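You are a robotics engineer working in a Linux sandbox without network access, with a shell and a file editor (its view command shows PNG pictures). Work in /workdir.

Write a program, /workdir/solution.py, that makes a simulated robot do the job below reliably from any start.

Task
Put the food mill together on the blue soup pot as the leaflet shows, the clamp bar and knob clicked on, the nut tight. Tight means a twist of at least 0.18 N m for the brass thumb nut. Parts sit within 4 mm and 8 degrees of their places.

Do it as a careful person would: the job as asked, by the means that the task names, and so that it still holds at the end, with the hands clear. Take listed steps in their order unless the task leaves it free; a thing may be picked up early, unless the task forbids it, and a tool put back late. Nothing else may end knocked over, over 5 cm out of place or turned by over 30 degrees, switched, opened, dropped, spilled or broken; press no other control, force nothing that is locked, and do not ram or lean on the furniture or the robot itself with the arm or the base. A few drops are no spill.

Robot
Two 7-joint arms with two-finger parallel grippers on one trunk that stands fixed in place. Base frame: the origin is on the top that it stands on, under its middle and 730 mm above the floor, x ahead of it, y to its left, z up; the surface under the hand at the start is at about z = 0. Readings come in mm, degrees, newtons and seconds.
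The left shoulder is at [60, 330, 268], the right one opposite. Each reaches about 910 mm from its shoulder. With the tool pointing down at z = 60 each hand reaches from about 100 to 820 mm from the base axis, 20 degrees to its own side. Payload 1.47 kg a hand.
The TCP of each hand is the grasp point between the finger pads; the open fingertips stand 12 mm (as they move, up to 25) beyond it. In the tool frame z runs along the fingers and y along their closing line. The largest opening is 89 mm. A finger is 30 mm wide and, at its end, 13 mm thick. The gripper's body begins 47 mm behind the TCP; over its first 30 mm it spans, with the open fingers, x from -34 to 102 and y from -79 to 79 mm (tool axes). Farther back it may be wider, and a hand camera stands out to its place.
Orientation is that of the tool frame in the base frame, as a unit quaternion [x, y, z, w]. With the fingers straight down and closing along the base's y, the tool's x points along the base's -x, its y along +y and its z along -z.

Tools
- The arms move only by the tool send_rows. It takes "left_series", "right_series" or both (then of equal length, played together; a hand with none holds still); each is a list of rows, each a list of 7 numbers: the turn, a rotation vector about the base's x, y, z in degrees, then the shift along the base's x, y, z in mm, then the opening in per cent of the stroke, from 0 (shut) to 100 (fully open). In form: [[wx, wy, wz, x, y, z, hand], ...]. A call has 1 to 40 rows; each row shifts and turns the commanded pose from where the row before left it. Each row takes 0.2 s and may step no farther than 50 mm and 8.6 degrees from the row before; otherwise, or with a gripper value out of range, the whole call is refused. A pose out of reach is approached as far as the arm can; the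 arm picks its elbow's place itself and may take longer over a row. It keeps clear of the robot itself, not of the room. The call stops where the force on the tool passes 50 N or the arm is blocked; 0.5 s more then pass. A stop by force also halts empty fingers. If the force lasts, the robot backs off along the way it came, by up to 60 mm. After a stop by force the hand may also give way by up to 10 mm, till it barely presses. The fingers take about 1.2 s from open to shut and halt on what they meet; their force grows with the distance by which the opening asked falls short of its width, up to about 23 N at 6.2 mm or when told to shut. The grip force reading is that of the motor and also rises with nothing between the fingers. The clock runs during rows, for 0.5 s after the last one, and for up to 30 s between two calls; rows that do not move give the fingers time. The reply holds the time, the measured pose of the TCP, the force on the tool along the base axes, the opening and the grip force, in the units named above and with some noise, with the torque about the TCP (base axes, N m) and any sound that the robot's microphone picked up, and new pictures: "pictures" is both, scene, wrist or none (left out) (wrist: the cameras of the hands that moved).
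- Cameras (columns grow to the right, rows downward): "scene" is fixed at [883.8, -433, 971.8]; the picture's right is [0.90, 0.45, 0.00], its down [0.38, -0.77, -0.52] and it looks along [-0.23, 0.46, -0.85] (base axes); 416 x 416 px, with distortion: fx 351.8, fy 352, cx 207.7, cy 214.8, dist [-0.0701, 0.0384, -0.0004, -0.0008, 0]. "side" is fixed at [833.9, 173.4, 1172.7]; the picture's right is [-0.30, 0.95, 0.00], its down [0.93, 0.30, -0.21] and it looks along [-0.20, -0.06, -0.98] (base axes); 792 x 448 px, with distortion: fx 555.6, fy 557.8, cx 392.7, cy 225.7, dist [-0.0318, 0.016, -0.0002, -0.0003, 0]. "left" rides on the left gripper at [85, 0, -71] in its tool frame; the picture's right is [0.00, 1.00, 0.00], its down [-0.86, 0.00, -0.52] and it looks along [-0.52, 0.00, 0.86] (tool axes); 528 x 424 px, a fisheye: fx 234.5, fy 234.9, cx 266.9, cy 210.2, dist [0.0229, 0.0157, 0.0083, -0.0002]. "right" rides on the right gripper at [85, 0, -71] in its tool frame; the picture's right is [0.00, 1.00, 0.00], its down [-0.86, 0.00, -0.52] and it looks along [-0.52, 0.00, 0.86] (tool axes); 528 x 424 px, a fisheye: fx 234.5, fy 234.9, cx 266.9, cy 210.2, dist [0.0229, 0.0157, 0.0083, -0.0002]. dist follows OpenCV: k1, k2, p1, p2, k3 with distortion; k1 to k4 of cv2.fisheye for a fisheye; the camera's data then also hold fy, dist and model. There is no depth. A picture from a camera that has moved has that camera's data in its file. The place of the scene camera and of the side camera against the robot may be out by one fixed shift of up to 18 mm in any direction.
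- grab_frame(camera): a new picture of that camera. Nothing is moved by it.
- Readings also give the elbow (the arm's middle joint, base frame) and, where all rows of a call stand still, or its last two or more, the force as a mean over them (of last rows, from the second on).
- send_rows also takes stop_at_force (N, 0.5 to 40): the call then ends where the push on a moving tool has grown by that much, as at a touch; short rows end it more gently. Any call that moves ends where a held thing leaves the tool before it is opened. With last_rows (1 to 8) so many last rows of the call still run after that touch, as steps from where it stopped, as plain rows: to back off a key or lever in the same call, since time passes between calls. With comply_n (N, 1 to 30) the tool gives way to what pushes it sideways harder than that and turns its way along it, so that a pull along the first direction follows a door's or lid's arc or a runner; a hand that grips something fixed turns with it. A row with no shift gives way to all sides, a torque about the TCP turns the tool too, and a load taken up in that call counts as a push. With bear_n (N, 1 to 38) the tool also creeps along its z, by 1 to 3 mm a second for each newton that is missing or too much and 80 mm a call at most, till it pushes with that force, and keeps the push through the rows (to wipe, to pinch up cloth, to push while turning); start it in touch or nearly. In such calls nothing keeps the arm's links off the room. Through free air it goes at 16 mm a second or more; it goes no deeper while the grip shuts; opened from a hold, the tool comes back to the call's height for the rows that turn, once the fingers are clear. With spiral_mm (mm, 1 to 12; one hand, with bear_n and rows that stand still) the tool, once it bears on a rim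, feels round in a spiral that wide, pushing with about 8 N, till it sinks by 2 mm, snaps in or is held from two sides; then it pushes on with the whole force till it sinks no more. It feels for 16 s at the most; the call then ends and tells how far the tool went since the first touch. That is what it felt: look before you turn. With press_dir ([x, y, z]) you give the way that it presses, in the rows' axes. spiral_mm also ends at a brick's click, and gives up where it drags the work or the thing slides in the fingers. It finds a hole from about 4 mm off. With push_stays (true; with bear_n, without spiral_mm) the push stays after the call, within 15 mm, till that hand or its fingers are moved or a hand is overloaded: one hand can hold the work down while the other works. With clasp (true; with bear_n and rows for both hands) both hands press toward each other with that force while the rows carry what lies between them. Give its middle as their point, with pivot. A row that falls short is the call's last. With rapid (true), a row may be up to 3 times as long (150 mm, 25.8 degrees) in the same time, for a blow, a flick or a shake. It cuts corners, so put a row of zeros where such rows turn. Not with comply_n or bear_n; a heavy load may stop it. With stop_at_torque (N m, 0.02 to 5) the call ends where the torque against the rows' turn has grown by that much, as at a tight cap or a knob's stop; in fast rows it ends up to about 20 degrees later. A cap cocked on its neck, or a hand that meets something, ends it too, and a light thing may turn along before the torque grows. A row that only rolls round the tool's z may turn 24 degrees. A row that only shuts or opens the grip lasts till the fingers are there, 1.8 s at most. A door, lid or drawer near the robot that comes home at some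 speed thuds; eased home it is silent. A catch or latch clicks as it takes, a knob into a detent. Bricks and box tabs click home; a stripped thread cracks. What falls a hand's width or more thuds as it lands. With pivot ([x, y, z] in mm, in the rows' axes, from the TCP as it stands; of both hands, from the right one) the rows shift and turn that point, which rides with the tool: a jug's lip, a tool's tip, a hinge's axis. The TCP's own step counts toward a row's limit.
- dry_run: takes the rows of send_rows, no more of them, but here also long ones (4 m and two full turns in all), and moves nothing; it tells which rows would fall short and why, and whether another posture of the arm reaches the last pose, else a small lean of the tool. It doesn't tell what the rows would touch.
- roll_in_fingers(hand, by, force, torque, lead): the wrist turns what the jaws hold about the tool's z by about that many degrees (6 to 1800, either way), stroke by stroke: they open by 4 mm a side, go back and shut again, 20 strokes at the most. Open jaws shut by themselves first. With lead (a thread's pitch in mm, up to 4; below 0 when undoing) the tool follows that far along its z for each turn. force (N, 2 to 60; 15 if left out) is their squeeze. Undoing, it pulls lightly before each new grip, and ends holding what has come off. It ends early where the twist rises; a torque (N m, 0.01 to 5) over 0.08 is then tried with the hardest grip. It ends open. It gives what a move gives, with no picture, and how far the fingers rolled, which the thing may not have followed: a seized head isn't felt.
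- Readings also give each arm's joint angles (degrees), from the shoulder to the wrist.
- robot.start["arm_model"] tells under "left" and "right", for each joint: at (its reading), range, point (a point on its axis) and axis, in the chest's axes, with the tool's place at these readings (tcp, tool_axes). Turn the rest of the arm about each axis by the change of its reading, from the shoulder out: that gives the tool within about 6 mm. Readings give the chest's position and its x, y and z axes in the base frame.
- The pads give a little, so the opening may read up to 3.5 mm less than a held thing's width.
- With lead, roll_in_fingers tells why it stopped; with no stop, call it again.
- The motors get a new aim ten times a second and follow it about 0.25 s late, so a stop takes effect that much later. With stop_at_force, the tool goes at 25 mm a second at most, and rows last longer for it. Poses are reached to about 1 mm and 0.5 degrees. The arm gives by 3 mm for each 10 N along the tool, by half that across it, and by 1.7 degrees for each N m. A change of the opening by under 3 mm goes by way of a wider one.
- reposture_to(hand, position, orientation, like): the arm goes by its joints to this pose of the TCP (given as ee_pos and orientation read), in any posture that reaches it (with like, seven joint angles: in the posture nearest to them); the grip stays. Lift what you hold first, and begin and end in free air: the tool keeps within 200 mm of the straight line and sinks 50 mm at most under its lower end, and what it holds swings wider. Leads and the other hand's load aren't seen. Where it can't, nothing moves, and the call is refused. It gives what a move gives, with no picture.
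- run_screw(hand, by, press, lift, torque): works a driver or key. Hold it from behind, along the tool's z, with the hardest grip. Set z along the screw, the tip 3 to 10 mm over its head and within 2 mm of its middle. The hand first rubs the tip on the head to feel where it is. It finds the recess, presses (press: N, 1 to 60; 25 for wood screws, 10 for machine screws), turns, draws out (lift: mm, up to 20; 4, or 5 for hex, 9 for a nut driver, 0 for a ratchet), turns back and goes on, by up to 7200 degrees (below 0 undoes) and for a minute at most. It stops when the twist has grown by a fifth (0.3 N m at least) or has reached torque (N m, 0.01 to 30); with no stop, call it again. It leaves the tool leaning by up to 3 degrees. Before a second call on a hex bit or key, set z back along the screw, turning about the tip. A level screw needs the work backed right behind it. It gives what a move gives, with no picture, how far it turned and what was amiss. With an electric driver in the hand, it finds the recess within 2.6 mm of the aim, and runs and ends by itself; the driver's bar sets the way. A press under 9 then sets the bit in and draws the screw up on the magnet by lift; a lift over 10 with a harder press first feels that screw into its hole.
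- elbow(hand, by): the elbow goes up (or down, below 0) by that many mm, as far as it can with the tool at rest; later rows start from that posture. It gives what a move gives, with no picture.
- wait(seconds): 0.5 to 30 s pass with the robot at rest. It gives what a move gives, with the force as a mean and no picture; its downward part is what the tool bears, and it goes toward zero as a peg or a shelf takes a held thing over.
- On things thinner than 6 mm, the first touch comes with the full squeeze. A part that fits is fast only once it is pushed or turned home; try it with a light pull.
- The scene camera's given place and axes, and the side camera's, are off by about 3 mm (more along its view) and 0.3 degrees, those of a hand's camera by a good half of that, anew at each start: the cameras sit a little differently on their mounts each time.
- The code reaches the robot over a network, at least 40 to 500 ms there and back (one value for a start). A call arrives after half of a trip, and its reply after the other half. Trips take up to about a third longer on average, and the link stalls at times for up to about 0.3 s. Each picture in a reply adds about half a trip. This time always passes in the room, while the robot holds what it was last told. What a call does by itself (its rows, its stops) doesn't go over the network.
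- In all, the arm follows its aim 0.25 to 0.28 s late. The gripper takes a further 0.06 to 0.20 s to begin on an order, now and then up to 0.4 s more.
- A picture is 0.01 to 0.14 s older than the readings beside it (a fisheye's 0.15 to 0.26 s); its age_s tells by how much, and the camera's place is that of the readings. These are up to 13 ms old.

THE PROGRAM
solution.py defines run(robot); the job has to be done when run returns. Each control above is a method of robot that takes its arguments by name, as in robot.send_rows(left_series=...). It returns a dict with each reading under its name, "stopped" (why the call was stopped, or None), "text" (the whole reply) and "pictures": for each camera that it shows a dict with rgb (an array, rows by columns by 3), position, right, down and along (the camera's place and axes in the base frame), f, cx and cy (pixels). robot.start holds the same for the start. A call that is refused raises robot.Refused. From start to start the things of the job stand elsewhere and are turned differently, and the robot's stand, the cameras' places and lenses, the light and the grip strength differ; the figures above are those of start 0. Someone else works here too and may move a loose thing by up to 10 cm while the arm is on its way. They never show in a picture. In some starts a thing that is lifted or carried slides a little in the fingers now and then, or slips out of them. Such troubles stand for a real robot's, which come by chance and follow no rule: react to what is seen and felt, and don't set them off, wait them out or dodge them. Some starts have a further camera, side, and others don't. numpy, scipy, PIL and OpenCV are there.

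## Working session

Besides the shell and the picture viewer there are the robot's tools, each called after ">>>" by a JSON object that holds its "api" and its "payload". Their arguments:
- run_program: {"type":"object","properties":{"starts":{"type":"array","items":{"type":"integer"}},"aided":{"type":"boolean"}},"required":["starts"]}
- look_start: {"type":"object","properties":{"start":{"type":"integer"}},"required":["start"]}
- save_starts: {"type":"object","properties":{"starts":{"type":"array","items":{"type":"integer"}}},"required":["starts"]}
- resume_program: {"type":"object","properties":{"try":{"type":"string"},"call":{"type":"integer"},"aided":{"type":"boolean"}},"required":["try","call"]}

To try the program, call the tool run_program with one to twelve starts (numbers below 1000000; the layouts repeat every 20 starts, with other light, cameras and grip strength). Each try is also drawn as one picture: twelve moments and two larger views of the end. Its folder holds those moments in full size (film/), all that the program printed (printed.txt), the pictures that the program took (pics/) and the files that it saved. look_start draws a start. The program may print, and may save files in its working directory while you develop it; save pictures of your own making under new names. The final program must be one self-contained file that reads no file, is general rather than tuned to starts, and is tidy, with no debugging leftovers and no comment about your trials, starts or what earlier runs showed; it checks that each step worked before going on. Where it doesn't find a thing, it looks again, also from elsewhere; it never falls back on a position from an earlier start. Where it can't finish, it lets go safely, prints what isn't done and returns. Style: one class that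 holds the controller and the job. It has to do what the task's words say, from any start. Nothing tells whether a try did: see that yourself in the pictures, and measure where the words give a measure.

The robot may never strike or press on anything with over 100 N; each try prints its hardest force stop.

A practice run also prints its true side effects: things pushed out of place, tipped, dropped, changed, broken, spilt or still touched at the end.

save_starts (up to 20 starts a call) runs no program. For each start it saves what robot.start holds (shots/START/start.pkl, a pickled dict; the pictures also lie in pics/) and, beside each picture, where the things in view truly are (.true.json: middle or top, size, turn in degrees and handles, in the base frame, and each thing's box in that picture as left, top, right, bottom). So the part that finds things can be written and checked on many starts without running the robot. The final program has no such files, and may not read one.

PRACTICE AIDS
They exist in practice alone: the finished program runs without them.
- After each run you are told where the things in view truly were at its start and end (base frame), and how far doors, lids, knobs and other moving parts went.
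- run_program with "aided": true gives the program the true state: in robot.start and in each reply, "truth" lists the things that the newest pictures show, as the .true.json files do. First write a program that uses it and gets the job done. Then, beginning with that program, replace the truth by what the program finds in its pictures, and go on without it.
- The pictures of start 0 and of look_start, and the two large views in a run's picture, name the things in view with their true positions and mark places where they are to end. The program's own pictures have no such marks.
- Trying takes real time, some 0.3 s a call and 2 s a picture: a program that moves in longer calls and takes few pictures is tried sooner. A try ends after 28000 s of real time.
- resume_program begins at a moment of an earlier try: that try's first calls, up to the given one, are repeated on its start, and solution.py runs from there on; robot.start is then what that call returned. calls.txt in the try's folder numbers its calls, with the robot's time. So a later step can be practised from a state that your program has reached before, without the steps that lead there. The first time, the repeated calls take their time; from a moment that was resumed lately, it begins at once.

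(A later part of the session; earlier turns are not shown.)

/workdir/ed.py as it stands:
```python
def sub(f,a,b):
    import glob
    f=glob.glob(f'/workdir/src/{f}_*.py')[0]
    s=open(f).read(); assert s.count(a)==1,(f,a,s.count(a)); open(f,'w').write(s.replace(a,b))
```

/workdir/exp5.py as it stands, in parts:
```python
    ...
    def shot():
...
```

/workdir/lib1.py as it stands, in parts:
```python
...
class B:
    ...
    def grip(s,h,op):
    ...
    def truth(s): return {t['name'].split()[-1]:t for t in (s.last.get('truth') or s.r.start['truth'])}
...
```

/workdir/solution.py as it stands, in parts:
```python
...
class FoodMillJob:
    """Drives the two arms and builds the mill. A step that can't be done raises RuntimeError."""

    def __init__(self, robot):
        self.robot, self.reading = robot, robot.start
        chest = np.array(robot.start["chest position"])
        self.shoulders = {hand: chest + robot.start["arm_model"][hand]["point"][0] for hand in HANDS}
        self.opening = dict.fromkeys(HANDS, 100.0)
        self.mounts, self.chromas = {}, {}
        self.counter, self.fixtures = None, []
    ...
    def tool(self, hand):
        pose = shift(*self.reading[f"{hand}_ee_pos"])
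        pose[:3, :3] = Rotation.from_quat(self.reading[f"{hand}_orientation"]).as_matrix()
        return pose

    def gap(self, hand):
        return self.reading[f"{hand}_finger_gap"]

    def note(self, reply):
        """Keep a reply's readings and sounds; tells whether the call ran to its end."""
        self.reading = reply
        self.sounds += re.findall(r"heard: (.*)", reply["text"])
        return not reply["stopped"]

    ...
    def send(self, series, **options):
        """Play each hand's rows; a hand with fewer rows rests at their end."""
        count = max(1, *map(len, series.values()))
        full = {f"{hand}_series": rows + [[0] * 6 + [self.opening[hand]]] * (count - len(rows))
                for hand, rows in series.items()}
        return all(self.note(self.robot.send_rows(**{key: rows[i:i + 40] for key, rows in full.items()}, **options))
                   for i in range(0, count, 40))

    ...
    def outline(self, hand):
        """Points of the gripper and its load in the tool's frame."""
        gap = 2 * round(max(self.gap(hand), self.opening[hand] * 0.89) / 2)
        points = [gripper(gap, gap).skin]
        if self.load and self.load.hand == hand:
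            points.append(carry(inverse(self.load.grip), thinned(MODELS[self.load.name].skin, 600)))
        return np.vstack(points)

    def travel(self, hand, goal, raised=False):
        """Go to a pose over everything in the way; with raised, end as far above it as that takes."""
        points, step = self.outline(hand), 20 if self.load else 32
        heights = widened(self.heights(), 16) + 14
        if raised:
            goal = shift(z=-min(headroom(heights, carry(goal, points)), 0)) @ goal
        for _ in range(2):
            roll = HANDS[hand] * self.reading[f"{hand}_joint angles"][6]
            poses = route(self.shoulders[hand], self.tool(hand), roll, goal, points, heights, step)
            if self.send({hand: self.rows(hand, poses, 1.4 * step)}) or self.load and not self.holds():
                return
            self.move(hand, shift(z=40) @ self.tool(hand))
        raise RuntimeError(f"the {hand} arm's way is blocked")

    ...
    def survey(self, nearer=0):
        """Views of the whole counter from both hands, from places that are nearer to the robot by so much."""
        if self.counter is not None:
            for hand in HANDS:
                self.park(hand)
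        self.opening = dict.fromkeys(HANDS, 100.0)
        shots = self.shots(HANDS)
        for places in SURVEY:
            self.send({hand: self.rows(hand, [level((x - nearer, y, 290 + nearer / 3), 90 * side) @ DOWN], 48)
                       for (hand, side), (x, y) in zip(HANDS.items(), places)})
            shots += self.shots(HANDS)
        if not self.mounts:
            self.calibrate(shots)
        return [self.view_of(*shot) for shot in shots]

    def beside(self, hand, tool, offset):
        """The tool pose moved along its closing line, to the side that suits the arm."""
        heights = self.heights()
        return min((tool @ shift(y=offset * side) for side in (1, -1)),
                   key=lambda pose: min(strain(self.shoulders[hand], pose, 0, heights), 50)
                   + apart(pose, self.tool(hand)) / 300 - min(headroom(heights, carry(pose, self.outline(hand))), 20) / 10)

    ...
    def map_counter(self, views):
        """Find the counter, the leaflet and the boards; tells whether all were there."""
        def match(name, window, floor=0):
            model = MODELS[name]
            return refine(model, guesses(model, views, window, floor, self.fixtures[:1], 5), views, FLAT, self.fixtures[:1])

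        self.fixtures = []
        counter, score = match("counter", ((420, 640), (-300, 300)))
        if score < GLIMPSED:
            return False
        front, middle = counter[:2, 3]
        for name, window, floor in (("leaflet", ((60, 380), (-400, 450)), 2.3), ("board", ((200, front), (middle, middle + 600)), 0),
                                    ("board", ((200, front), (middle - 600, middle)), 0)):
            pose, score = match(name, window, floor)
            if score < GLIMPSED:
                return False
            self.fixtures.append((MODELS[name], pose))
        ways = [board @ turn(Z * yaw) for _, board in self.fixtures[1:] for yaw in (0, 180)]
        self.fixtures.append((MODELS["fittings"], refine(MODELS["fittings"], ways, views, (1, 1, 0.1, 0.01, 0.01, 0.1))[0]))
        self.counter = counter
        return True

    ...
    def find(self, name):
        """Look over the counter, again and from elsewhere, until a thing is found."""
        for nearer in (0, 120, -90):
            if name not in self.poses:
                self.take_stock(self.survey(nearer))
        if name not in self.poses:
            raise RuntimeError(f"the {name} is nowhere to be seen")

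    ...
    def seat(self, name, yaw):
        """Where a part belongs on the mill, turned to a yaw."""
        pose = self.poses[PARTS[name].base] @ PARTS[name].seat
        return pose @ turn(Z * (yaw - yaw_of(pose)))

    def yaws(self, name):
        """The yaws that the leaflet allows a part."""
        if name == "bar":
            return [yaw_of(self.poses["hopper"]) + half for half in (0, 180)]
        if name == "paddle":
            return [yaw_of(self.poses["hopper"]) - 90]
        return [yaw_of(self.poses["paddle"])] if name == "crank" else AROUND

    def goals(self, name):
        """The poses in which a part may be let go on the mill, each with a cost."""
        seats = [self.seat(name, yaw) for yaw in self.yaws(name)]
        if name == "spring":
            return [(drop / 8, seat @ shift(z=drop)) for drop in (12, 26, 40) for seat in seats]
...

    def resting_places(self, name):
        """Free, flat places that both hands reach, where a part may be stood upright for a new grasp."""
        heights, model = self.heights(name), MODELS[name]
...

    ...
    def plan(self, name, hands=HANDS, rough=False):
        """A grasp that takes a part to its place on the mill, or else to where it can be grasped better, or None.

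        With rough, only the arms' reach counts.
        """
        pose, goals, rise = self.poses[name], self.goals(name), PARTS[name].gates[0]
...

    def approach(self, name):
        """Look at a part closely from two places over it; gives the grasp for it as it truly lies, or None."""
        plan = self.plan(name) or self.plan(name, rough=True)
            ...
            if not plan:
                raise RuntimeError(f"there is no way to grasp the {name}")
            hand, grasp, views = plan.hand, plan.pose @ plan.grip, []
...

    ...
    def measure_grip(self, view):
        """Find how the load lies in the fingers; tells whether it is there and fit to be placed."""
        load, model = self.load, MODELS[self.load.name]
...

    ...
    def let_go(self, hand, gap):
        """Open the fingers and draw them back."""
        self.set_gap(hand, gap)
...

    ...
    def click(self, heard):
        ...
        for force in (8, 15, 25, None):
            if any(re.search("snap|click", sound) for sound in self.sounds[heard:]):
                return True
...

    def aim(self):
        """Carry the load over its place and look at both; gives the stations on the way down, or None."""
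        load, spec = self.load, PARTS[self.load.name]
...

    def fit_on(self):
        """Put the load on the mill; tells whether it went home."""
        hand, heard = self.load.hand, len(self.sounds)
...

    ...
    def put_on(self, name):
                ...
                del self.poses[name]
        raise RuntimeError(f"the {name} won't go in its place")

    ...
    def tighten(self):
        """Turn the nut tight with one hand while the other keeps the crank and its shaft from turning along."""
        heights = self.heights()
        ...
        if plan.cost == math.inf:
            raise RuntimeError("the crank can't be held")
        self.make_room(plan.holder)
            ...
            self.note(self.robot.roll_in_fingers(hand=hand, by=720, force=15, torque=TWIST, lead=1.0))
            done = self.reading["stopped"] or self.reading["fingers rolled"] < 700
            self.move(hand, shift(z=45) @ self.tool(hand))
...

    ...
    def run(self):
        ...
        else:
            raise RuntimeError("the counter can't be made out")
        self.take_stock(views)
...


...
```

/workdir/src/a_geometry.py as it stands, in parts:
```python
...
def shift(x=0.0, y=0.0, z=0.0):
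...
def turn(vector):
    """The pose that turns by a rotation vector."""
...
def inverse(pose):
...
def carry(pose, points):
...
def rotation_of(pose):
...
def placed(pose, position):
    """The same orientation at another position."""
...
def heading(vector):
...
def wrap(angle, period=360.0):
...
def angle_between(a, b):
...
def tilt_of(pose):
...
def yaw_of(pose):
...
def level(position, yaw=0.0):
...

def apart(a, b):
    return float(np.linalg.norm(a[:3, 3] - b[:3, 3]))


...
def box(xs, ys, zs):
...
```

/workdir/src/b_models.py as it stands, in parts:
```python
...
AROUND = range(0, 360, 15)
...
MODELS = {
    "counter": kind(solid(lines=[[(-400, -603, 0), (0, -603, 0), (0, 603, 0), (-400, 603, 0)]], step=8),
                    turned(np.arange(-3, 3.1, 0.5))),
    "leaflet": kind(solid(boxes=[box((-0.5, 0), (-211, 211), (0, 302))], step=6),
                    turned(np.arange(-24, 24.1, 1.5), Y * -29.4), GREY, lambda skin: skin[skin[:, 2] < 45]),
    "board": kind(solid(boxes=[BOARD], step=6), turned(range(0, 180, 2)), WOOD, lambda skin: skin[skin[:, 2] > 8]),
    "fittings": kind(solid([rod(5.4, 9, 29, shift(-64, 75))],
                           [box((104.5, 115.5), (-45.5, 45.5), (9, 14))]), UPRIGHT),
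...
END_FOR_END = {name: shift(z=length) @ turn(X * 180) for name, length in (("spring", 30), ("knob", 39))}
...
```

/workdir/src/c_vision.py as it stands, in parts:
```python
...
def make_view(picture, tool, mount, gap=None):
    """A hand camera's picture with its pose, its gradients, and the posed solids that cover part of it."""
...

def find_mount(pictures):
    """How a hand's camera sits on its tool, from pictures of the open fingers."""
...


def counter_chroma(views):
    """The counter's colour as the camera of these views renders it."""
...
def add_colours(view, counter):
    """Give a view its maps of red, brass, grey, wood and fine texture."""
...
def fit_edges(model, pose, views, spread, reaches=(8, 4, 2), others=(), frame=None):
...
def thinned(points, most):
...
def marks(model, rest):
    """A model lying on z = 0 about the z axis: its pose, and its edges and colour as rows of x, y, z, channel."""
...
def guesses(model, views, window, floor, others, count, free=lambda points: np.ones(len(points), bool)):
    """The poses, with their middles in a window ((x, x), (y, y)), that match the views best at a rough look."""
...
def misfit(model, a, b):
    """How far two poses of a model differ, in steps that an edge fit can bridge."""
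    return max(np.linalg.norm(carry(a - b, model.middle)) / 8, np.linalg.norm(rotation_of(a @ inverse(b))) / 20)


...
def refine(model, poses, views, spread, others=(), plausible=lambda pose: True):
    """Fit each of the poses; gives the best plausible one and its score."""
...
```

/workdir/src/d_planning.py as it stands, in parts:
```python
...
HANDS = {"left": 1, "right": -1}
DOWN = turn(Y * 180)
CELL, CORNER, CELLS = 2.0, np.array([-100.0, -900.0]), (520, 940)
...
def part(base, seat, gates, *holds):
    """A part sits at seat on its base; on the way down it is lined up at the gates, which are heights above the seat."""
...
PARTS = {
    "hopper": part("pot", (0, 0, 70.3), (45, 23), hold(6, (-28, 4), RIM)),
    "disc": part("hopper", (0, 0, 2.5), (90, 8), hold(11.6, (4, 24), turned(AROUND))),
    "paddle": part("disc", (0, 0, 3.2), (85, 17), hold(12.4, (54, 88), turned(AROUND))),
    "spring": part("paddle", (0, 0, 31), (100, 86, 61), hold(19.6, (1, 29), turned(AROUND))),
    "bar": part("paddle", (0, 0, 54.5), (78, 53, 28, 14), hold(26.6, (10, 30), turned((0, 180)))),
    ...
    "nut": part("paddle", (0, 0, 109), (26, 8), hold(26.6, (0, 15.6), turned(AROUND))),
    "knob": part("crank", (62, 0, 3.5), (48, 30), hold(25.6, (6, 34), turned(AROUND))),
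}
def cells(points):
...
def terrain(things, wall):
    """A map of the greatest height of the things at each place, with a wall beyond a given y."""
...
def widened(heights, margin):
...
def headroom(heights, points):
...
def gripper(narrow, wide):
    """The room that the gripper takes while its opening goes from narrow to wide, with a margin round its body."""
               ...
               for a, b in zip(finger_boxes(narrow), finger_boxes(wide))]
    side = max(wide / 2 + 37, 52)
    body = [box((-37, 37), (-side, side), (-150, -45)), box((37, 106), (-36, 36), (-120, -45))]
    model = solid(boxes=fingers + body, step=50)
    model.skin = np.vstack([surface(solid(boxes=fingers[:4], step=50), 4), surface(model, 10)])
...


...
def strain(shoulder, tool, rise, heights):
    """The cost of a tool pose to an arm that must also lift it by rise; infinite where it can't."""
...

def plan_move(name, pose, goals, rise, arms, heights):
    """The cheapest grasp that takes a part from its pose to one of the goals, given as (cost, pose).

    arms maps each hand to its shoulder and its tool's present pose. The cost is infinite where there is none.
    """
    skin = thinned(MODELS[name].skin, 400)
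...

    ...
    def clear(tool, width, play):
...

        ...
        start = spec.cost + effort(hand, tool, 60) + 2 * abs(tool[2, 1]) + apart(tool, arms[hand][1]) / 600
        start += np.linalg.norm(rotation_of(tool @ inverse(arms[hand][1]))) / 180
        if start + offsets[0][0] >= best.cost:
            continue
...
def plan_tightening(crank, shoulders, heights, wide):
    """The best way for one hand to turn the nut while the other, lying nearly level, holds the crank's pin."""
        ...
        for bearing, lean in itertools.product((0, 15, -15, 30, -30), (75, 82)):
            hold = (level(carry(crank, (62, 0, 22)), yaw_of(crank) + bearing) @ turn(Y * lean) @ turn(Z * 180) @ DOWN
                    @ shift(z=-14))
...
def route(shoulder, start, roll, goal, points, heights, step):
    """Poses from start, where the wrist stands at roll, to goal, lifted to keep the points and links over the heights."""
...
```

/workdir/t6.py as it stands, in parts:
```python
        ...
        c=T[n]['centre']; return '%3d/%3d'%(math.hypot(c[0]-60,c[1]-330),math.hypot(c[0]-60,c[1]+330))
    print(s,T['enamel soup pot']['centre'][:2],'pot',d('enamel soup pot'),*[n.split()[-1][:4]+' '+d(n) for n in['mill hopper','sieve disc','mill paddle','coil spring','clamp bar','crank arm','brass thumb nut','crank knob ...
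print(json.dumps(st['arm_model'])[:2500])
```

View /workdir/v/a.png

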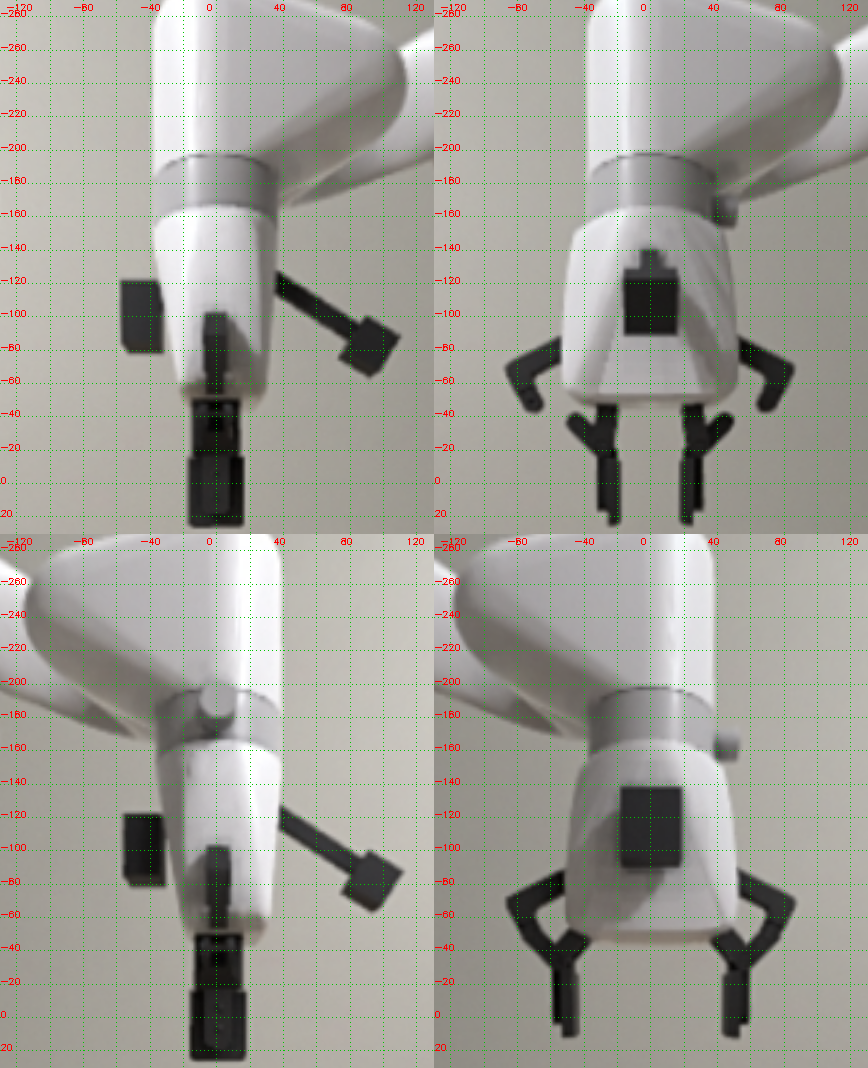

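```bash
cd /workdir && cp -r src old/src_012 && python3 - <<'EOF'
from ed import sub
sub('a','''def apart(a, b):
    return float(np.linalg.norm(a[:3, 3] - b[:3, 3]))
''','''def levelled(pose, pivot):
    """The pose stood upright about one of its own points."""
    return level(carry(pose, pivot), yaw_of(pose)) @ shift(*-pivot)


def apart(a, b):
    return float(np.linalg.norm(a[:3, 3] - b[:3, 3]))


def askew(a, b):
    return float(np.linalg.norm(rotation_of(a @ inverse(b))))


def midway(a, b):
    return placed(turn(rotation_of(b @ inverse(a)) / 2) @ a, (a + b)[:3, 3] / 2)
''')
sub('c',"np.linalg.norm(rotation_of(a @ inverse(b))) / 20)","askew(a, b) / 20)")
sub('d','''    side = max(wide / 2 + 37, 52)
    body = [box((-37, 37), (-side, side), (-150, -45)), box((37, 106), (-36, 36), (-120, -45))]
''','''    body = [box((-35, 36), (-55, 55), (-80, -45)), box((-41, 41), (-57, 57), (-200, -80)), box((-11, 11), (-89, 89), (-92, -42)),
            box((-62, -35), (-22, 22), (-126, -74)), box((36, 114), (-22, 22), (-130, -58))]
''')
sub('d','''"knob": part("crank", (62, 0, 3.5), (48, 30)''','''"knob": part("crank", (62, 0, 5.3), (46, 29)''')
sub('d','''def plan_move(name, pose, goals, rise, arms, heights):
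    """The cheapest grasp that takes a part from its pose to one of the goals, given as (cost, pose).

    arms maps each hand to its shoulder and its tool's present pose. The cost is infinite where there is none.
    """''','''def plan_move(name, pose, goals, rise, arms, heights, failed):
    """The cheapest grasp that takes a part from its pose to one of the goals, given as (cost, pose).

    arms maps each hand to its shoulder and its tool's present pose; grasps like the failed ones cost more.
    The cost is infinite where there is none.
    """''')
sub('d','''        start += np.linalg.norm(rotation_of(tool @ inverse(arms[hand][1]))) / 180
''','''        start += askew(tool, arms[hand][1]) / 180 + sum(20 for other in failed if apart(tool, other) < 30 and askew(tool, other) < 40)
''')
sub('d',"hold = (level(carry(crank, (62, 0, 22)),","hold = (level(carry(crank, (62, 0, 26)),")
s=open('src/d_planning.py').read()
s+='''

def rows_through(poses, step):
    """The turns and shifts, none longer than step, that lead from the first of the poses through the others."""
    rows = []
    for last, pose in itertools.pairwise(poses):
        change = np.r_[rotation_of(pose @ inverse(last)), (pose - last)[:3, 3]]
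        count = math.ceil(max(askew(pose, last) / min(8.4, step / 3), apart(pose, last) / step, 1))
        rows += [(change / count).tolist()] * count
    return rows


def likeliest_offset(misses):
    """Where a hole most likely lies from where it was seen, given the level offsets at which it was missed."""
    grid = np.stack(np.meshgrid(*[np.arange(-4, 4.1, 0.25)] * 2), axis=-1)
    chance = np.exp(-0.5 * (grid ** 2).sum(axis=2) / 1.2 ** 2)
    for miss in misses:
        chance *= 1 - 0.9 * np.exp(-(((grid - miss) ** 2).sum(axis=2) / 0.9 ** 2) ** 2)
    return grid.reshape(-1, 2)[cv2.GaussianBlur(chance, (0, 0), 2.5).argmax()]
'''
open('src/d_planning.py','w').write(s)
EOF
cat > src/e_job.py <<'EOF'


# ------------------------------------------------------------------------------------------ job

FLAT, FREE, STANDING = (8, 8, 0.01, 0.01, 0.01, 3), (6, 6, 6, 12, 12, 12), (2, 2, 2, 0.01, 0.01, 3)
FAINT, GLIMPSED, SEEN = 0.18, 0.25, 0.35
SURVEY = (((570, 130), (470, -400)), ((470, 290), (570, -230)), ((570, 450), (470, -60)))
ROUND, CLICKING = ("disc", "spring", "nut", "knob"), ("bar", "knob")
TWIST, THREAD = 0.27, 1.0


class FoodMillJob:
    """Drives the two arms and builds the mill. A step that can't be done raises RuntimeError."""

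    def __init__(self, robot):
        self.robot, self.reading = robot, robot.start
        chest = np.array(robot.start["chest position"])
        self.shoulders = {hand: chest + robot.start["arm_model"][hand]["point"][0] for hand in HANDS}
        self.aims = {hand: self.tool(hand) for hand in HANDS}
        self.opening = dict.fromkeys(HANDS, 100.0)
        self.sounds = []
        self.mounts, self.chromas = {}, {}
        self.counter, self.fixtures = None, []
        self.poses, self.false_sightings, self.failed_grasps = {}, [], []
        self.hopper_costs = []
        self.load, self.crank_holder = None, None
        self.built, self.nut_tight = [], False

    # ---- the arms

    def tool(self, hand):
        pose = shift(*self.reading[f"{hand}_ee_pos"])
        pose[:3, :3] = Rotation.from_quat(self.reading[f"{hand}_orientation"]).as_matrix()
        return pose

    def gap(self, hand):
        return self.reading[f"{hand}_finger_gap"]

    def joints(self, hand):
        return self.reading[f"{hand}_joint angles"]

    def note(self, reply):
        """Keep a reply's readings and sounds; tells whether the call ran to its end."""
        self.reading = reply
        self.sounds += re.findall(r"heard: (.*)", reply["text"])
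        return not reply["stopped"]

    def follow(self, paths, step=20, **options):
        """Move hands through their lists of poses; tells whether they got to the end.

        The joints stop a little off their aim at random, so only half of a small miss is made good by the next move.
        """
        series = {hand: rows_through([self.aims[hand], *poses], step) for hand, poses in paths.items()}
        count = max(1, *map(len, series.values()))
        series = {f"{hand}_series": [[*row, self.opening[hand]] for row in rows + [[0] * 6] * (count - len(rows))]
                  for hand, rows in series.items()}
        done = all(self.note(self.robot.send_rows(**{key: rows[i:i + 40] for key, rows in series.items()}, **options))
                   for i in range(0, count, 40))
        for hand, poses in paths.items():
            tool = self.tool(hand)
            if not done or apart(tool, [self.aims[hand], *poses][-1]) > 3.5:
                self.aims[hand] = tool
            elif poses:
                self.aims[hand] = midway(poses[-1], tool)
        return done

    def move(self, hand, pose, step=20, **options):
        return self.follow({hand: [pose]}, step, **options)

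    def set_gap(self, hand, gap):
        self.opening[hand] = float(min(100, gap / 0.89))
        self.follow({hand: []})

    def raise_elbow(self, hand):
        """Bring an elbow that has swung to the side back up, away from the wall and the things."""
        swing_before = math.inf
        while 16 < abs(self.joints(hand)[2]) < swing_before - 8:
            swing_before = abs(self.joints(hand)[2])
            self.note(self.robot.elbow(hand=hand, by=100))

    def outline(self, hand):
        """Points of the gripper and its load in the tool's frame."""
        gap = 2 * round(max(self.gap(hand), self.opening[hand] * 0.89) / 2)
        points = [gripper(gap, gap).skin]
        if self.load and self.load.hand == hand:
            points.append(carry(inverse(self.load.grip), thinned(MODELS[self.load.name].skin, 600)))
        return np.vstack(points)

    def travel(self, hand, goal, raised=False):
        """Go to a pose over everything in the way; with raised, end as far above it as that takes."""
        points, step = self.outline(hand), 20 if self.load else 32
        heights = widened(self.heights(), 16) + 14
        if raised:
            goal = shift(z=-min(headroom(heights, carry(goal, points)), 0)) @ goal
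        if apart(self.tool(hand), goal) > 130:
            heights = np.maximum(heights, widened(terrain(self.things(*self.built), math.inf), 110) + 14)
        self.raise_elbow(hand)
        for _ in range(2):
            poses = route(self.shoulders[hand], self.aims[hand], HANDS[hand] * self.joints(hand)[6], goal, points, heights, step)
            for leg in np.array_split(poses, math.ceil(len(poses) * step / 180)):
                before = self.aims[hand]
                if not self.follow({hand: list(leg)}, 1.4 * step):
                    break
                self.raise_elbow(hand)
            else:
                return
            if self.load and not self.holds():
                return
            self.move(hand, before, 12)
            self.raise_elbow(hand)
            heights = widened(heights, 10) + 30
        raise RuntimeError(f"the {hand} arm's way is blocked")

    def park(self, hand):
        """Take a hand to its own side of the counter."""
        side = HANDS[hand]
        home = level((420, self.counter[1, 3] + 420 * side, 340), 90 * side) @ DOWN
        if apart(self.tool(hand), home) > 20:
            self.opening[hand] = 100.0
            self.travel(hand, home)

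    def make_room(self, hand):
        self.park(next(other for other in HANDS if other != hand))

    # ---- the cameras

    def shots(self, hands):
        self.follow({hand: [] for hand in hands}, pictures="wrist")
        return [(hand, self.reading["pictures"][hand], self.tool(hand), self.gap(hand)) for hand in hands]

    def view_of(self, hand, picture, tool, gap):
        return add_colours(make_view(picture, tool, self.mounts[hand], gap), self.chromas[hand])

    def look(self, hand):
        view = self.view_of(*self.shots([hand])[0])
        if self.crank_holder:
            view.covers.append((gripper(8, 8), self.tool(self.crank_holder)))
        return view

    def look_from(self, hand, *poses):
        views = []
        for pose in poses:
            self.travel(hand, pose, raised=True)
            views.append(self.look(hand))
        return views

    def calibrate(self, shots):
        for hand in HANDS:
            own = [shot[1:] for shot in shots if shot[0] == hand]
            self.mounts[hand] = find_mount([picture for picture, _, _ in own])
            self.chromas[hand] = counter_chroma([make_view(picture, tool, self.mounts[hand], gap)
                                                 for picture, tool, gap in own])

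    def survey(self, nearer=0):
        """Views of the whole counter from both hands, from places that are nearer to the robot by so much."""
        if self.counter is not None:
            for hand in HANDS:
                self.park(hand)
        shots = self.shots(HANDS)
        for places in SURVEY:
            for hand in HANDS:
                self.raise_elbow(hand)
            self.follow({hand: [level((x - nearer, y, 290 + nearer / 3), 90 * side) @ DOWN]
                         for (hand, side), (x, y) in zip(HANDS.items(), places)}, 48)
            shots += self.shots(HANDS)
        if not self.mounts:
            self.calibrate(shots)
        return [self.view_of(*shot) for shot in shots]

    def over_mill(self):
        """Views into the mill from three sides."""
        over = carry(self.poses["pot"], Z * 235)
        hand = min(HANDS, key=lambda hand: np.linalg.norm(over - self.shoulders[hand]))
        self.make_room(hand)
        self.opening[hand] = 100.0
        return self.look_from(hand, *[level(over, heading(over - self.shoulders[hand]) + yaw) @ DOWN @ shift(-25)
                                      for yaw in (75, 180, 285)])

    def beside(self, hand, tool, offset):
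        """The tool pose moved along its closing line, to the side that suits the arm."""
        heights = self.heights()
        return min((tool @ shift(y=offset * side) for side in (1, -1)),
                   key=lambda pose: min(strain(self.shoulders[hand], pose, 0, heights), 50)
                   + apart(pose, self.tool(hand)) / 300 - min(headroom(heights, carry(pose, self.outline(hand))), 20) / 10)

    # ---- what is where

    def things(self, *without):
        held = self.load.name if self.load else None
        return [(MODELS[name], pose) for name, pose in self.poses.items() if name != held and name not in without]

    def heights(self, *without):
        return terrain(self.fixtures + self.things(*without), self.counter[1, 3] + 585)

    def on_counter(self, points, margin):
        x, y, _ = carry(inverse(self.counter), points).T
        return (x < -margin) & (abs(y) < 603 - margin)

    def map_counter(self, views):
        """Find the counter, the leaflet and the boards; tells whether all were there."""
        def match(name, window, floor=0):
            model = MODELS[name]
            return refine(model, guesses(model, views, window, floor, self.fixtures[:1], 5), views, FLAT, self.fixtures[:1])

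        self.fixtures = []
        counter, score = match("counter", ((420, 640), (-300, 300)))
        if score < GLIMPSED:
            return False
        front, middle = counter[:2, 3]
        for name, window, floor in (("leaflet", ((60, 380), (-400, 450)), 2.3), ("board", ((200, front), (middle, middle + 600)), 0),
                                    ("board", ((200, front), (middle - 600, middle)), 0)):
            pose, score = match(name, window, floor)
            if score < GLIMPSED:
                return False
            self.fixtures.append((MODELS[name], pose))
        ways = [board @ turn(Z * yaw) for _, board in self.fixtures[1:] for yaw in (0, 180)]
        self.fixtures.append((MODELS["fittings"], refine(MODELS["fittings"], ways, views, (1, 1, 0.1, 0.01, 0.01, 0.1))[0]))
        self.counter = counter
        return True

    def search(self, name, views, around=None, floor=4):
        """Look for a thing that lies at a floor's height, near a point or all over the counter; gives its pose and score."""
        model, others = MODELS[name], self.fixtures[:1] + self.things(name)
        front, middle = self.counter[:2, 3]
        window = ((150, front + 20), (middle - 603, middle + 603)) if around is None else [(at - 135, at + 135) for at in around[:2]]
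        false = [(model, pose) for other, pose in self.false_sightings if other == name][:-1]
        taken = terrain([(thing, shift(z=20) @ pose) for thing, pose in self.things(name, *self.built) + false], math.inf)

        def free(points):
            return self.on_counter(points, -5) & (taken[cells(points)] == 0)

        def plausible(pose):
            skin = carry(pose, model.skin)
            on_mill = self.built and np.linalg.norm(skin.mean(axis=0)[:2] - self.poses["pot"][:2, 3]) < 85
            return free(skin).mean() > 0.55 and -7 < skin[:, 2].min() < (190 if on_mill else 24)

        poses = guesses(model, views, window, floor, others, 10, free) + ([self.poses[name]] if name in self.poses else [])
        if floor > 50:
            poses.append(self.seat(name, self.yaws(name)[0]))
        pose, score = refine(model, poses, views, FREE, others, plausible)
        if score and name in END_FOR_END:
            pose, score = refine(model, [pose, pose @ END_FOR_END[name]], views, FREE, others, plausible)
        if score and name == "spring" and tilt_of(pose) > 90:
            pose = pose @ END_FOR_END[name]
        if score and tilt_of(pose) < 14:
            upright, upright_score = refine(model, [levelled(pose, model.middle)], views, STANDING, others)
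            pose = upright if upright_score > (0.8 if name == "spring" else 0.93) * score else pose
        return pose, score

    def take_stock(self, views):
        """Find all that isn't built yet on the counter; gives the scores."""
        scores = {}
        for name in ("pot", "hopper", "disc", "paddle", "bar", "knob", "nut", "crank", "spring"):
            if name not in self.built:
                pose, scores[name] = self.search(name, views)
                if scores[name] > GLIMPSED:
                    self.poses[name] = level((*pose[:2, 3], 0)) if name == "pot" else pose
        return scores

    def find(self, name):
        """Look over the counter and into the mill, again and from elsewhere, until a thing is found."""
        for nearer in (0, 120, -90):
            if name in self.poses:
                return
            views = self.survey(nearer)
            if self.built:
                self.track(views)
            best = max(self.take_stock(views)[name], GLIMPSED)
            if self.built and best < 0.55:
                views += self.over_mill()
                self.track(views)
                for floor in (4, 76, 92, 144):
                    pose, score = self.search(name, views, self.poses["pot"][:3, 3], floor)
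                    if score > best:
                        self.poses[name], best = pose, score
        if name not in self.poses:
            raise RuntimeError(f"the {name} is nowhere to be seen")

    def track(self, views):
        """Bring the poses of the mill as built so far up to date; tells whether it was found."""
        large = [name for name in self.built if name in ("hopper", "bar")] or ["pot"]
        motion, score = fit_together([(MODELS[name], self.poses[name]) for name in large], views,
                                     (4, 4, 0.3, 0.05, 0.05, 3), (10, 5, 3, 2))
        if score < GLIMPSED:
            model, known = MODELS[large[0]], self.poses[large[0]]
            window = [(at - 135, at + 135) for at in carry(known, model.middle)[:2]]
            pose, score = refine(model, guesses(model, views, window, known[2, 3], (), 5), views, FLAT)
            if score < GLIMPSED:
                return False
            motion = pose @ inverse(known)
        for name in self.built:
            self.poses[name] = motion @ self.poses[name]
        return True

    def measure(self, name, views):
        """Measure closely how a part that is built in stands."""
        model, known = MODELS[name], self.poses[name]
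        lean = {"paddle": 0.8, "crank": 0.3 if self.nut_tight else 3, "nut": 2}.get(name, 0.3)
        yaws = (0, 6, -6) if name in ("paddle", "crank") else (0,)
        pose, score = max((fit_edges(model, levelled(known, model.middle) @ turn(Z * yaw), views,
                                     (1.5, 1.5, 3 if name == "nut" else 0.7, lean, lean, 3), (4, 3, 2, 2), self.things(name))
                           for yaw in yaws), key=lambda fit: fit[1])
        if score > GLIMPSED:
            self.poses[name] = pose
        return score > GLIMPSED

    def seat(self, name, yaw):
        """Where a part belongs on the mill, turned to a yaw."""
        pose = self.poses[PARTS[name].base] @ PARTS[name].seat
        return pose @ turn(Z * (yaw - yaw_of(pose)))

    def yaws(self, name):
        """The yaws that the leaflet allows a part."""
        if name == "bar":
            return [yaw_of(self.poses["hopper"]) + half for half in (0, 180)]
        if name == "paddle":
            return [yaw_of(self.poses["hopper"]) - 90]
        return [yaw_of(self.poses["paddle"])] if name == "crank" else AROUND

    def nearest_seat(self, name, pose):
        return self.seat(name, min(self.yaws(name), key=lambda yaw: abs(wrap(yaw - yaw_of(pose)))))

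    def in_place(self, name):
        error = inverse(self.nearest_seat(name, self.poses[name])) @ self.poses[name]
        return (apart(error, shift()) < 3.5 and tilt_of(error) < 7
                and (name in ROUND or name == "hopper" or abs(yaw_of(error)) < 7))

    def goals(self, name):
        """The poses in which a part may be let go on the mill, each with a cost."""
        seats = [self.seat(name, yaw) for yaw in self.yaws(name)]
        if name == "spring":
            return [(drop / 8, seat @ shift(z=drop)) for drop in (12, 26, 40) for seat in seats]
        if name != "hopper":
            return [(0, seat) for seat in seats]
        if not self.hopper_costs:
            heights = terrain(self.fixtures, self.counter[1, 3] + 585)
            wide = widened(heights, 30)
            self.hopper_costs = [2 * plan_tightening(seat @ shift(z=93.7) @ turn(Z * -90), self.shoulders, heights, wide).cost
                                 if headroom(wide, carry(seat, MODELS[name].skin)) > 10 else math.inf for seat in seats]
        return list(zip(self.hopper_costs, seats))

    def resting_places(self, name):
        """Free, flat places that both hands reach, where a part may be stood upright for a new grasp."""
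        heights, model = self.heights(name), MODELS[name]
        square = np.ones((2 * int((np.linalg.norm(model.skin[:, :2], axis=1).max() + 25) / CELL) + 1,) * 2, np.uint8)
        high, low = cv2.dilate(heights, square), cv2.erode(heights, square)
        grid = np.stack(np.meshgrid(np.arange(360, 680, 20.0), np.arange(-400, 500, 20.0), 0), axis=-1).reshape(-1, 3)
        grid[:, 2] = high[cells(grid)]
        free = [at for at in grid[(grid[:, 2] < 10) & (grid[:, 2] - low[cells(grid)] < 1)] if self.on_counter(at, 70)]
        places = []
        for at in sorted(free, key=lambda at: max(np.linalg.norm((at - shoulder)[:2]) for shoulder in self.shoulders.values())):
            if len(places) < 5 and all(np.linalg.norm(at - other) > 70 for other in places):
                places.append(at)
        return [(rank / 2, level(at, yaw)) for rank, at in enumerate(places) for yaw in AROUND[::2]]

    # ---- picking a part up

    def best_move(self, name, pose, goals, rise, hands=HANDS, rough=False):
        arms = {hand: (self.shoulders[hand], self.tool(hand)) for hand in hands}
        heights = self.heights(name) - 500 * rough
        poses = [pose, pose @ END_FOR_END[name]] if name == "spring" else [pose]
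        if name in ROUND:
            poses = [level(pose[:3, 3], heading(pose[:3, 2])) @ turn(Y * tilt_of(pose)) for pose in poses]
        return min((plan_move(name, pose, goals, rise, arms, heights, self.failed_grasps) for pose in poses),
                   key=lambda plan: plan.cost)

    def plan(self, name, hands=HANDS, rough=False):
        """A grasp that takes a part to its place on the mill, or else to where it can be grasped better, or None.

        With rough, only the arms' reach counts.
        """
        pose, goals, rise = self.poses[name], self.goals(name), PARTS[name].gates[0]
        plan = self.best_move(name, pose, goals, rise, hands, rough)
        final = plan.cost < math.inf
        if not final and hands is HANDS:
            places = self.resting_places(name)
            plan = self.best_move(name, pose, places, 40, hands, rough)
            if plan.cost == math.inf:
                lying = marks(MODELS[name], pose)[0]
                turns = [(self.best_move(name, at @ lying, goals, rise).cost, at @ lying) for cost, at in places if cost == 0]
                plan = self.best_move(name, pose, turns, 40, hands, rough)
        plan.final = final
        return plan if plan.cost < math.inf else None

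    def approach(self, name):
        """Look at a part closely from two places over it; gives the grasp for it as it truly lies, or None."""
        plan = self.plan(name) or self.plan(name, rough=True)
        for _ in range(3):
            if not plan:
                raise RuntimeError(f"there is no way to grasp the {name}")
            hand, grasp, model = plan.hand, plan.pose @ plan.grip, MODELS[name]
            self.make_room(hand)
            self.opening[hand] = 100.0
            views = self.look_from(hand, self.beside(hand, grasp @ shift(z=-90), 70), grasp @ shift(z=-55))
            expected = carry(self.poses[name], model.middle)
            pose, score = self.search(name, views, expected, max(4, carry(self.poses[name], model.skin)[:, 2].min() - 8))
            moved = np.linalg.norm(carry(pose, model.middle) - expected) if score else math.inf
            if score < (GLIMPSED if moved < 10 else SEEN):
                self.false_sightings.append((name, self.poses.pop(name)))
                return None
            self.poses[name] = pose
            plan = self.plan(name, [hand]) or self.plan(name)
            if plan and plan.hand == hand and moved < 25:
                return plan
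        return None

    def holds(self):
        return abs(self.gap(self.load.hand) - self.load.width) < 4

    def held_pose(self):
        return self.tool(self.load.hand) @ inverse(self.load.grip)

    def measure_grip(self, view):
        """Find how the load lies in the fingers; tells whether it is there and fit to be placed."""
        load, model = self.load, MODELS[self.load.name]
        expected = view.tool @ inverse(load.grip)
        frame = level(carry(view.tool, (0, 0, 12)), heading(view.tool[:3, 1]) - 90)
        lean = 1 if load.name == "spring" else 3
        starts = [shift(z=-slide) @ frame @ turn(Y * pitch) @ inverse(frame) @ expected
                  for slide, pitch in ((0, 0), (5, 0), (0, 8), (0, -8))]
        fits = [fit_edges(model, start, [view], (0.8, 0.4, 2.5, lean / 2, lean, 3), (6, 4, 2, 2), frame=frame) for start in starts]
        pose, score = max(fits, key=lambda fit: fit[1] + 0.12 / lean * (fit is fits[0]))
        if score < FAINT or not self.holds():
            return False
        load.grip = inverse(pose) @ view.tool
        return True

    def pick_up(self, plan):
        hand, grasp = plan.hand, plan.pose @ plan.grip
        self.opening[hand] = plan.gap / 0.89
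        if askew(self.tool(hand), grasp) > 12 or apart(self.tool(hand), grasp) > 80:
            self.travel(hand, grasp @ shift(z=-55), raised=True)
        self.set_gap(hand, plan.gap)
        for height, step in ((42, 5), (6, 5), (0, 2)):
            free = self.move(hand, grasp @ shift(z=-height), step, stop_at_force=4)
            if not free:
                break
        if apart(self.tool(hand), grasp) < 4:
            if not free:
                self.move(hand, shift(z=1.5) @ self.tool(hand))
            self.set_gap(hand, 0)
            self.load = plan
            plan.grip = inverse(plan.pose) @ self.tool(hand)
            if self.holds():
                self.move(hand, shift(z=25) @ self.aims[hand], 10)
                if self.measure_grip(self.look(hand)):
                    return True
                if self.holds():
                    self.move(hand, grasp, 3, stop_at_force=3)
        self.failed_grasps.append(grasp)
        self.let_go(hand, plan.gap)
        return False

    def let_go(self, hand, gap):
        """Open the fingers and draw them back."""
        self.set_gap(hand, gap)
        self.load = None
        self.move(hand, self.aims[hand] @ shift(z=-50), 12)
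        self.opening[hand] = 100.0

    def set_down(self, goal):
        """Lay the load down at a pose."""
        load = self.load
        self.travel(load.hand, goal @ shift(z=0) @ load.grip, raised=True)
        if self.holds():
            self.measure_grip(self.look(load.hand))
            self.move(load.hand, shift(z=20) @ goal @ load.grip, 5, stop_at_force=3)
            self.move(load.hand, shift(z=-12) @ goal @ load.grip, 2.5, stop_at_force=3)
        self.release()

    def release(self):
        """Let go of the load and keep where it is, unless it has left the fingers before."""
        load = self.load
        if self.holds():
            self.poses[load.name] = self.held_pose()
            self.let_go(load.hand, load.width + 12)
        else:
            print(f"The {load.name} slipped out of the fingers.")
            del self.poses[load.name]
            self.load, self.opening[load.hand] = None, 100.0
            self.let_go(load.hand, load.width + 12)

    # ---- putting a part on the mill

    def aim(self):
        """Carry the load over its place and look at both; gives the stations on the way down, or None."""
        load, spec = self.load, PARTS[self.load.name]
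        drop = (inverse(self.seat(load.name, 0)) @ load.goal)[2, 3] if load.name == "spring" else 0
        for _ in range(3):
            seat, views = self.seat(load.name, yaw_of(load.goal)), []
            hover = seat @ shift(z=spec.gates[0]) @ load.grip
            for pose in (self.beside(load.hand, hover, min(70, MODELS[load.name].radius + 15)), hover):
                self.travel(load.hand, pose)
                if not self.holds():
                    return None
                views.append(self.look(load.hand))
            if not self.measure_grip(views[-1]):
                return None
            for view in views:
                view.covers.append((MODELS[load.name], view.tool @ inverse(load.grip)))
            if self.track(views) and apart(seat, self.seat(load.name, 0)) < 12:
                break
        else:
            return None
        if spec.base != "pot":
            self.measure(spec.base, views)
        seat = self.nearest_seat(load.name, load.goal)
        stations = [seat @ shift(z=height) for height in spec.gates]
        if load.name == "bar":
            seat = level(carry(self.poses["hopper"], Z * 60.2), yaw_of(seat))
            stations.append(seat @ shift(z=spec.gates[-1]))
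        return stations + [seat @ shift(z=drop)]

    def lower(self, stations):
        """Lower the load through the stations till it touches; where it catches, try again a little to the side."""
        load, offset = self.load, shift()
        for above, below in itertools.pairwise(stations):
            last, misses = below is stations[-1], []
            while True:
                self.move(load.hand, offset @ above @ load.grip, 8)
                self.move(load.hand, offset @ below @ shift(z=-4 * last) @ load.grip, 5 if above is stations[0] else 2.5,
                          stop_at_force=3)
                if not self.holds():
                    return False
                left = (self.held_pose() - below)[:3, 3]
                if left[2] < (5 if last and load.name in CLICKING else 2.7):
                    break
                misses.append(left[:2])
                if len(misses) == 10 or len(misses) % 4 == 2 and not self.measure_grip(self.look(load.hand)):
                    return False
                offset = shift(*likeliest_offset(misses))
        return True

    def clicked(self, heard):
        """Whether there was a click since so many sounds had been heard."""
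        return any(re.search("snap|click", sound) for sound in self.sounds[heard:])

    def fit_on(self):
        """Put the load on the mill; tells whether it went home."""
        hand, clicks, heard = self.load.hand, self.load.name in CLICKING, len(self.sounds)
        for _ in range(3):
            stations = self.aim()
            if not stations:
                return False
            down = self.lower(stations)
            for force in (8, 15, 25) if down and clicks else ():
                if not self.clicked(heard):
                    self.move(hand, shift(z=-10) @ self.tool(hand), 1.5, stop_at_force=force)
            if self.clicked(heard) if clicks else down:
                return True
            if not self.holds():
                return False
            self.move(hand, placed(self.tool(hand), (stations[0] @ self.load.grip)[:3, 3]), 6)
        return False

    def sits_right(self, name, views):
        """Measure a part that was put on the mill, and tell whether it is in its place."""
        if name != "hopper":
            self.track(views)
        fits = [fit_edges(MODELS[name], start, views, (2, 2, 2, 3, 3, 3), (6, 4, 2, 2), self.things(name))
                for start in (self.nearest_seat(name, self.poses[name]), self.poses[name])]
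        self.poses[name], score = max(fits, key=lambda fit: fit[1])
        return score > GLIMPSED and self.in_place(name)

    def put_on(self, name):
        for _ in range(10):
            self.find(name)
            if name not in CLICKING and self.in_place(name) and self.sits_right(name, self.over_mill()):
                return
            plan = self.approach(name)
            if not plan or not self.pick_up(plan):
                continue
            hand = plan.hand
            if not plan.final:
                self.set_down(plan.goal)
            elif self.fit_on():
                self.release()
                views = self.look_from(hand, self.tool(hand), self.beside(hand, self.tool(hand), 60))
                if name in self.poses and (self.sits_right(name, views) or name in CLICKING):
                    return
            elif self.holds():
                self.set_down(plan.pose)
            else:
                self.release()
        raise RuntimeError(f"the {name} won't go in its place")

    # ---- the nut

    def hold_crank(self):
        """Take the crank's pin in one hand's fingers; gives the plan for both hands."""
        wide = widened(terrain(self.fixtures, math.inf), 30)
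        for _ in range(3):
            plan = plan_tightening(self.poses["crank"], self.shoulders, self.heights(), wide)
            if plan.cost == math.inf:
                break
            hand = plan.holder
            self.make_room(hand)
            self.opening[hand] = 36 / 0.89
            self.travel(hand, plan.hold @ shift(z=-60))
            if self.move(hand, plan.hold @ shift(z=-8), 5, stop_at_force=3) and self.move(hand, plan.hold, 3, stop_at_force=3):
                self.set_gap(hand, 0)
                if 4 < self.gap(hand) < 19:
                    self.crank_holder = hand
                    return plan
            self.let_go(hand, 36)
            views = self.over_mill()
            self.track(views)
            self.measure("crank", views)
        raise RuntimeError("the crank can't be held")

    def turn_nut(self, hand, grasp, by):
        """Roll the nut in the fingers; gives how far they rolled until the twist rose, or None if it didn't."""
        self.travel(hand, shift(z=45) @ grasp)
        self.set_gap(hand, 42)
        if self.move(hand, shift(z=6) @ grasp, 5, stop_at_force=3):
            self.move(hand, grasp, 2, stop_at_force=3)
        twist = None
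        if apart(self.tool(hand), grasp) < 3:
            self.note(self.robot.roll_in_fingers(hand=hand, by=by, force=15, torque=TWIST, lead=math.copysign(THREAD, by)))
            self.aims[hand] = self.tool(hand)
            twist = self.reading["fingers rolled"] if "twist" in self.reading["text"] else None
        self.let_go(hand, 42)
        return twist

    def tighten(self):
        """Turn the nut tight with one hand while the other keeps the crank and its shaft from turning along."""
        plan, twists = self.hold_crank(), [None, None]
        hand = plan.turner
        for _ in range(12):
            over = placed(plan.twist, carry(self.poses["nut"], Z * 73))
            self.opening[hand] = 100.0
            views = self.look_from(hand, over @ turn(Z * 80), over)
            if not self.track(views) or not self.measure("nut", views):
                continue
            slack = (self.poses["nut"] - self.poses["hopper"])[2, 3] - 108
            if None not in twists[-2:] and twists[-1] < 60 and slack < 2.5:
                self.nut_tight = True
                break
            cocked = None not in twists[-2:] and slack >= 2.5
            twist = self.turn_nut(hand, placed(plan.twist, carry(self.poses["nut"], Z * 28)), -180 if cocked else 720)
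            twists.append(None if cocked else twist)
        else:
            raise RuntimeError("the nut won't come tight")
        self.measure("crank", views)
        axis, astray = shift(*self.poses["crank"][:3, 3]), wrap(yaw_of(self.poses["hopper"]) - 90 - yaw_of(self.poses["crank"]))
        if 2 < abs(astray) < 20:
            back = axis @ turn(Z * astray) @ inverse(axis)
            self.move(plan.holder, back @ self.tool(plan.holder), 3, stop_at_force=5)
            self.poses["crank"] = back @ self.poses["crank"]
        self.free_crank()

    def free_crank(self):
        hand, self.crank_holder = self.crank_holder, None
        self.let_go(hand, 36)

    # ---- the whole job

    def build(self):
        for nearer in (0, 120, -90):
            views = self.survey(nearer)
            if self.map_counter(views):
                break
        else:
            raise RuntimeError("the counter can't be made out")
        self.take_stock(views)
        self.find("pot")
        self.built.append("pot")
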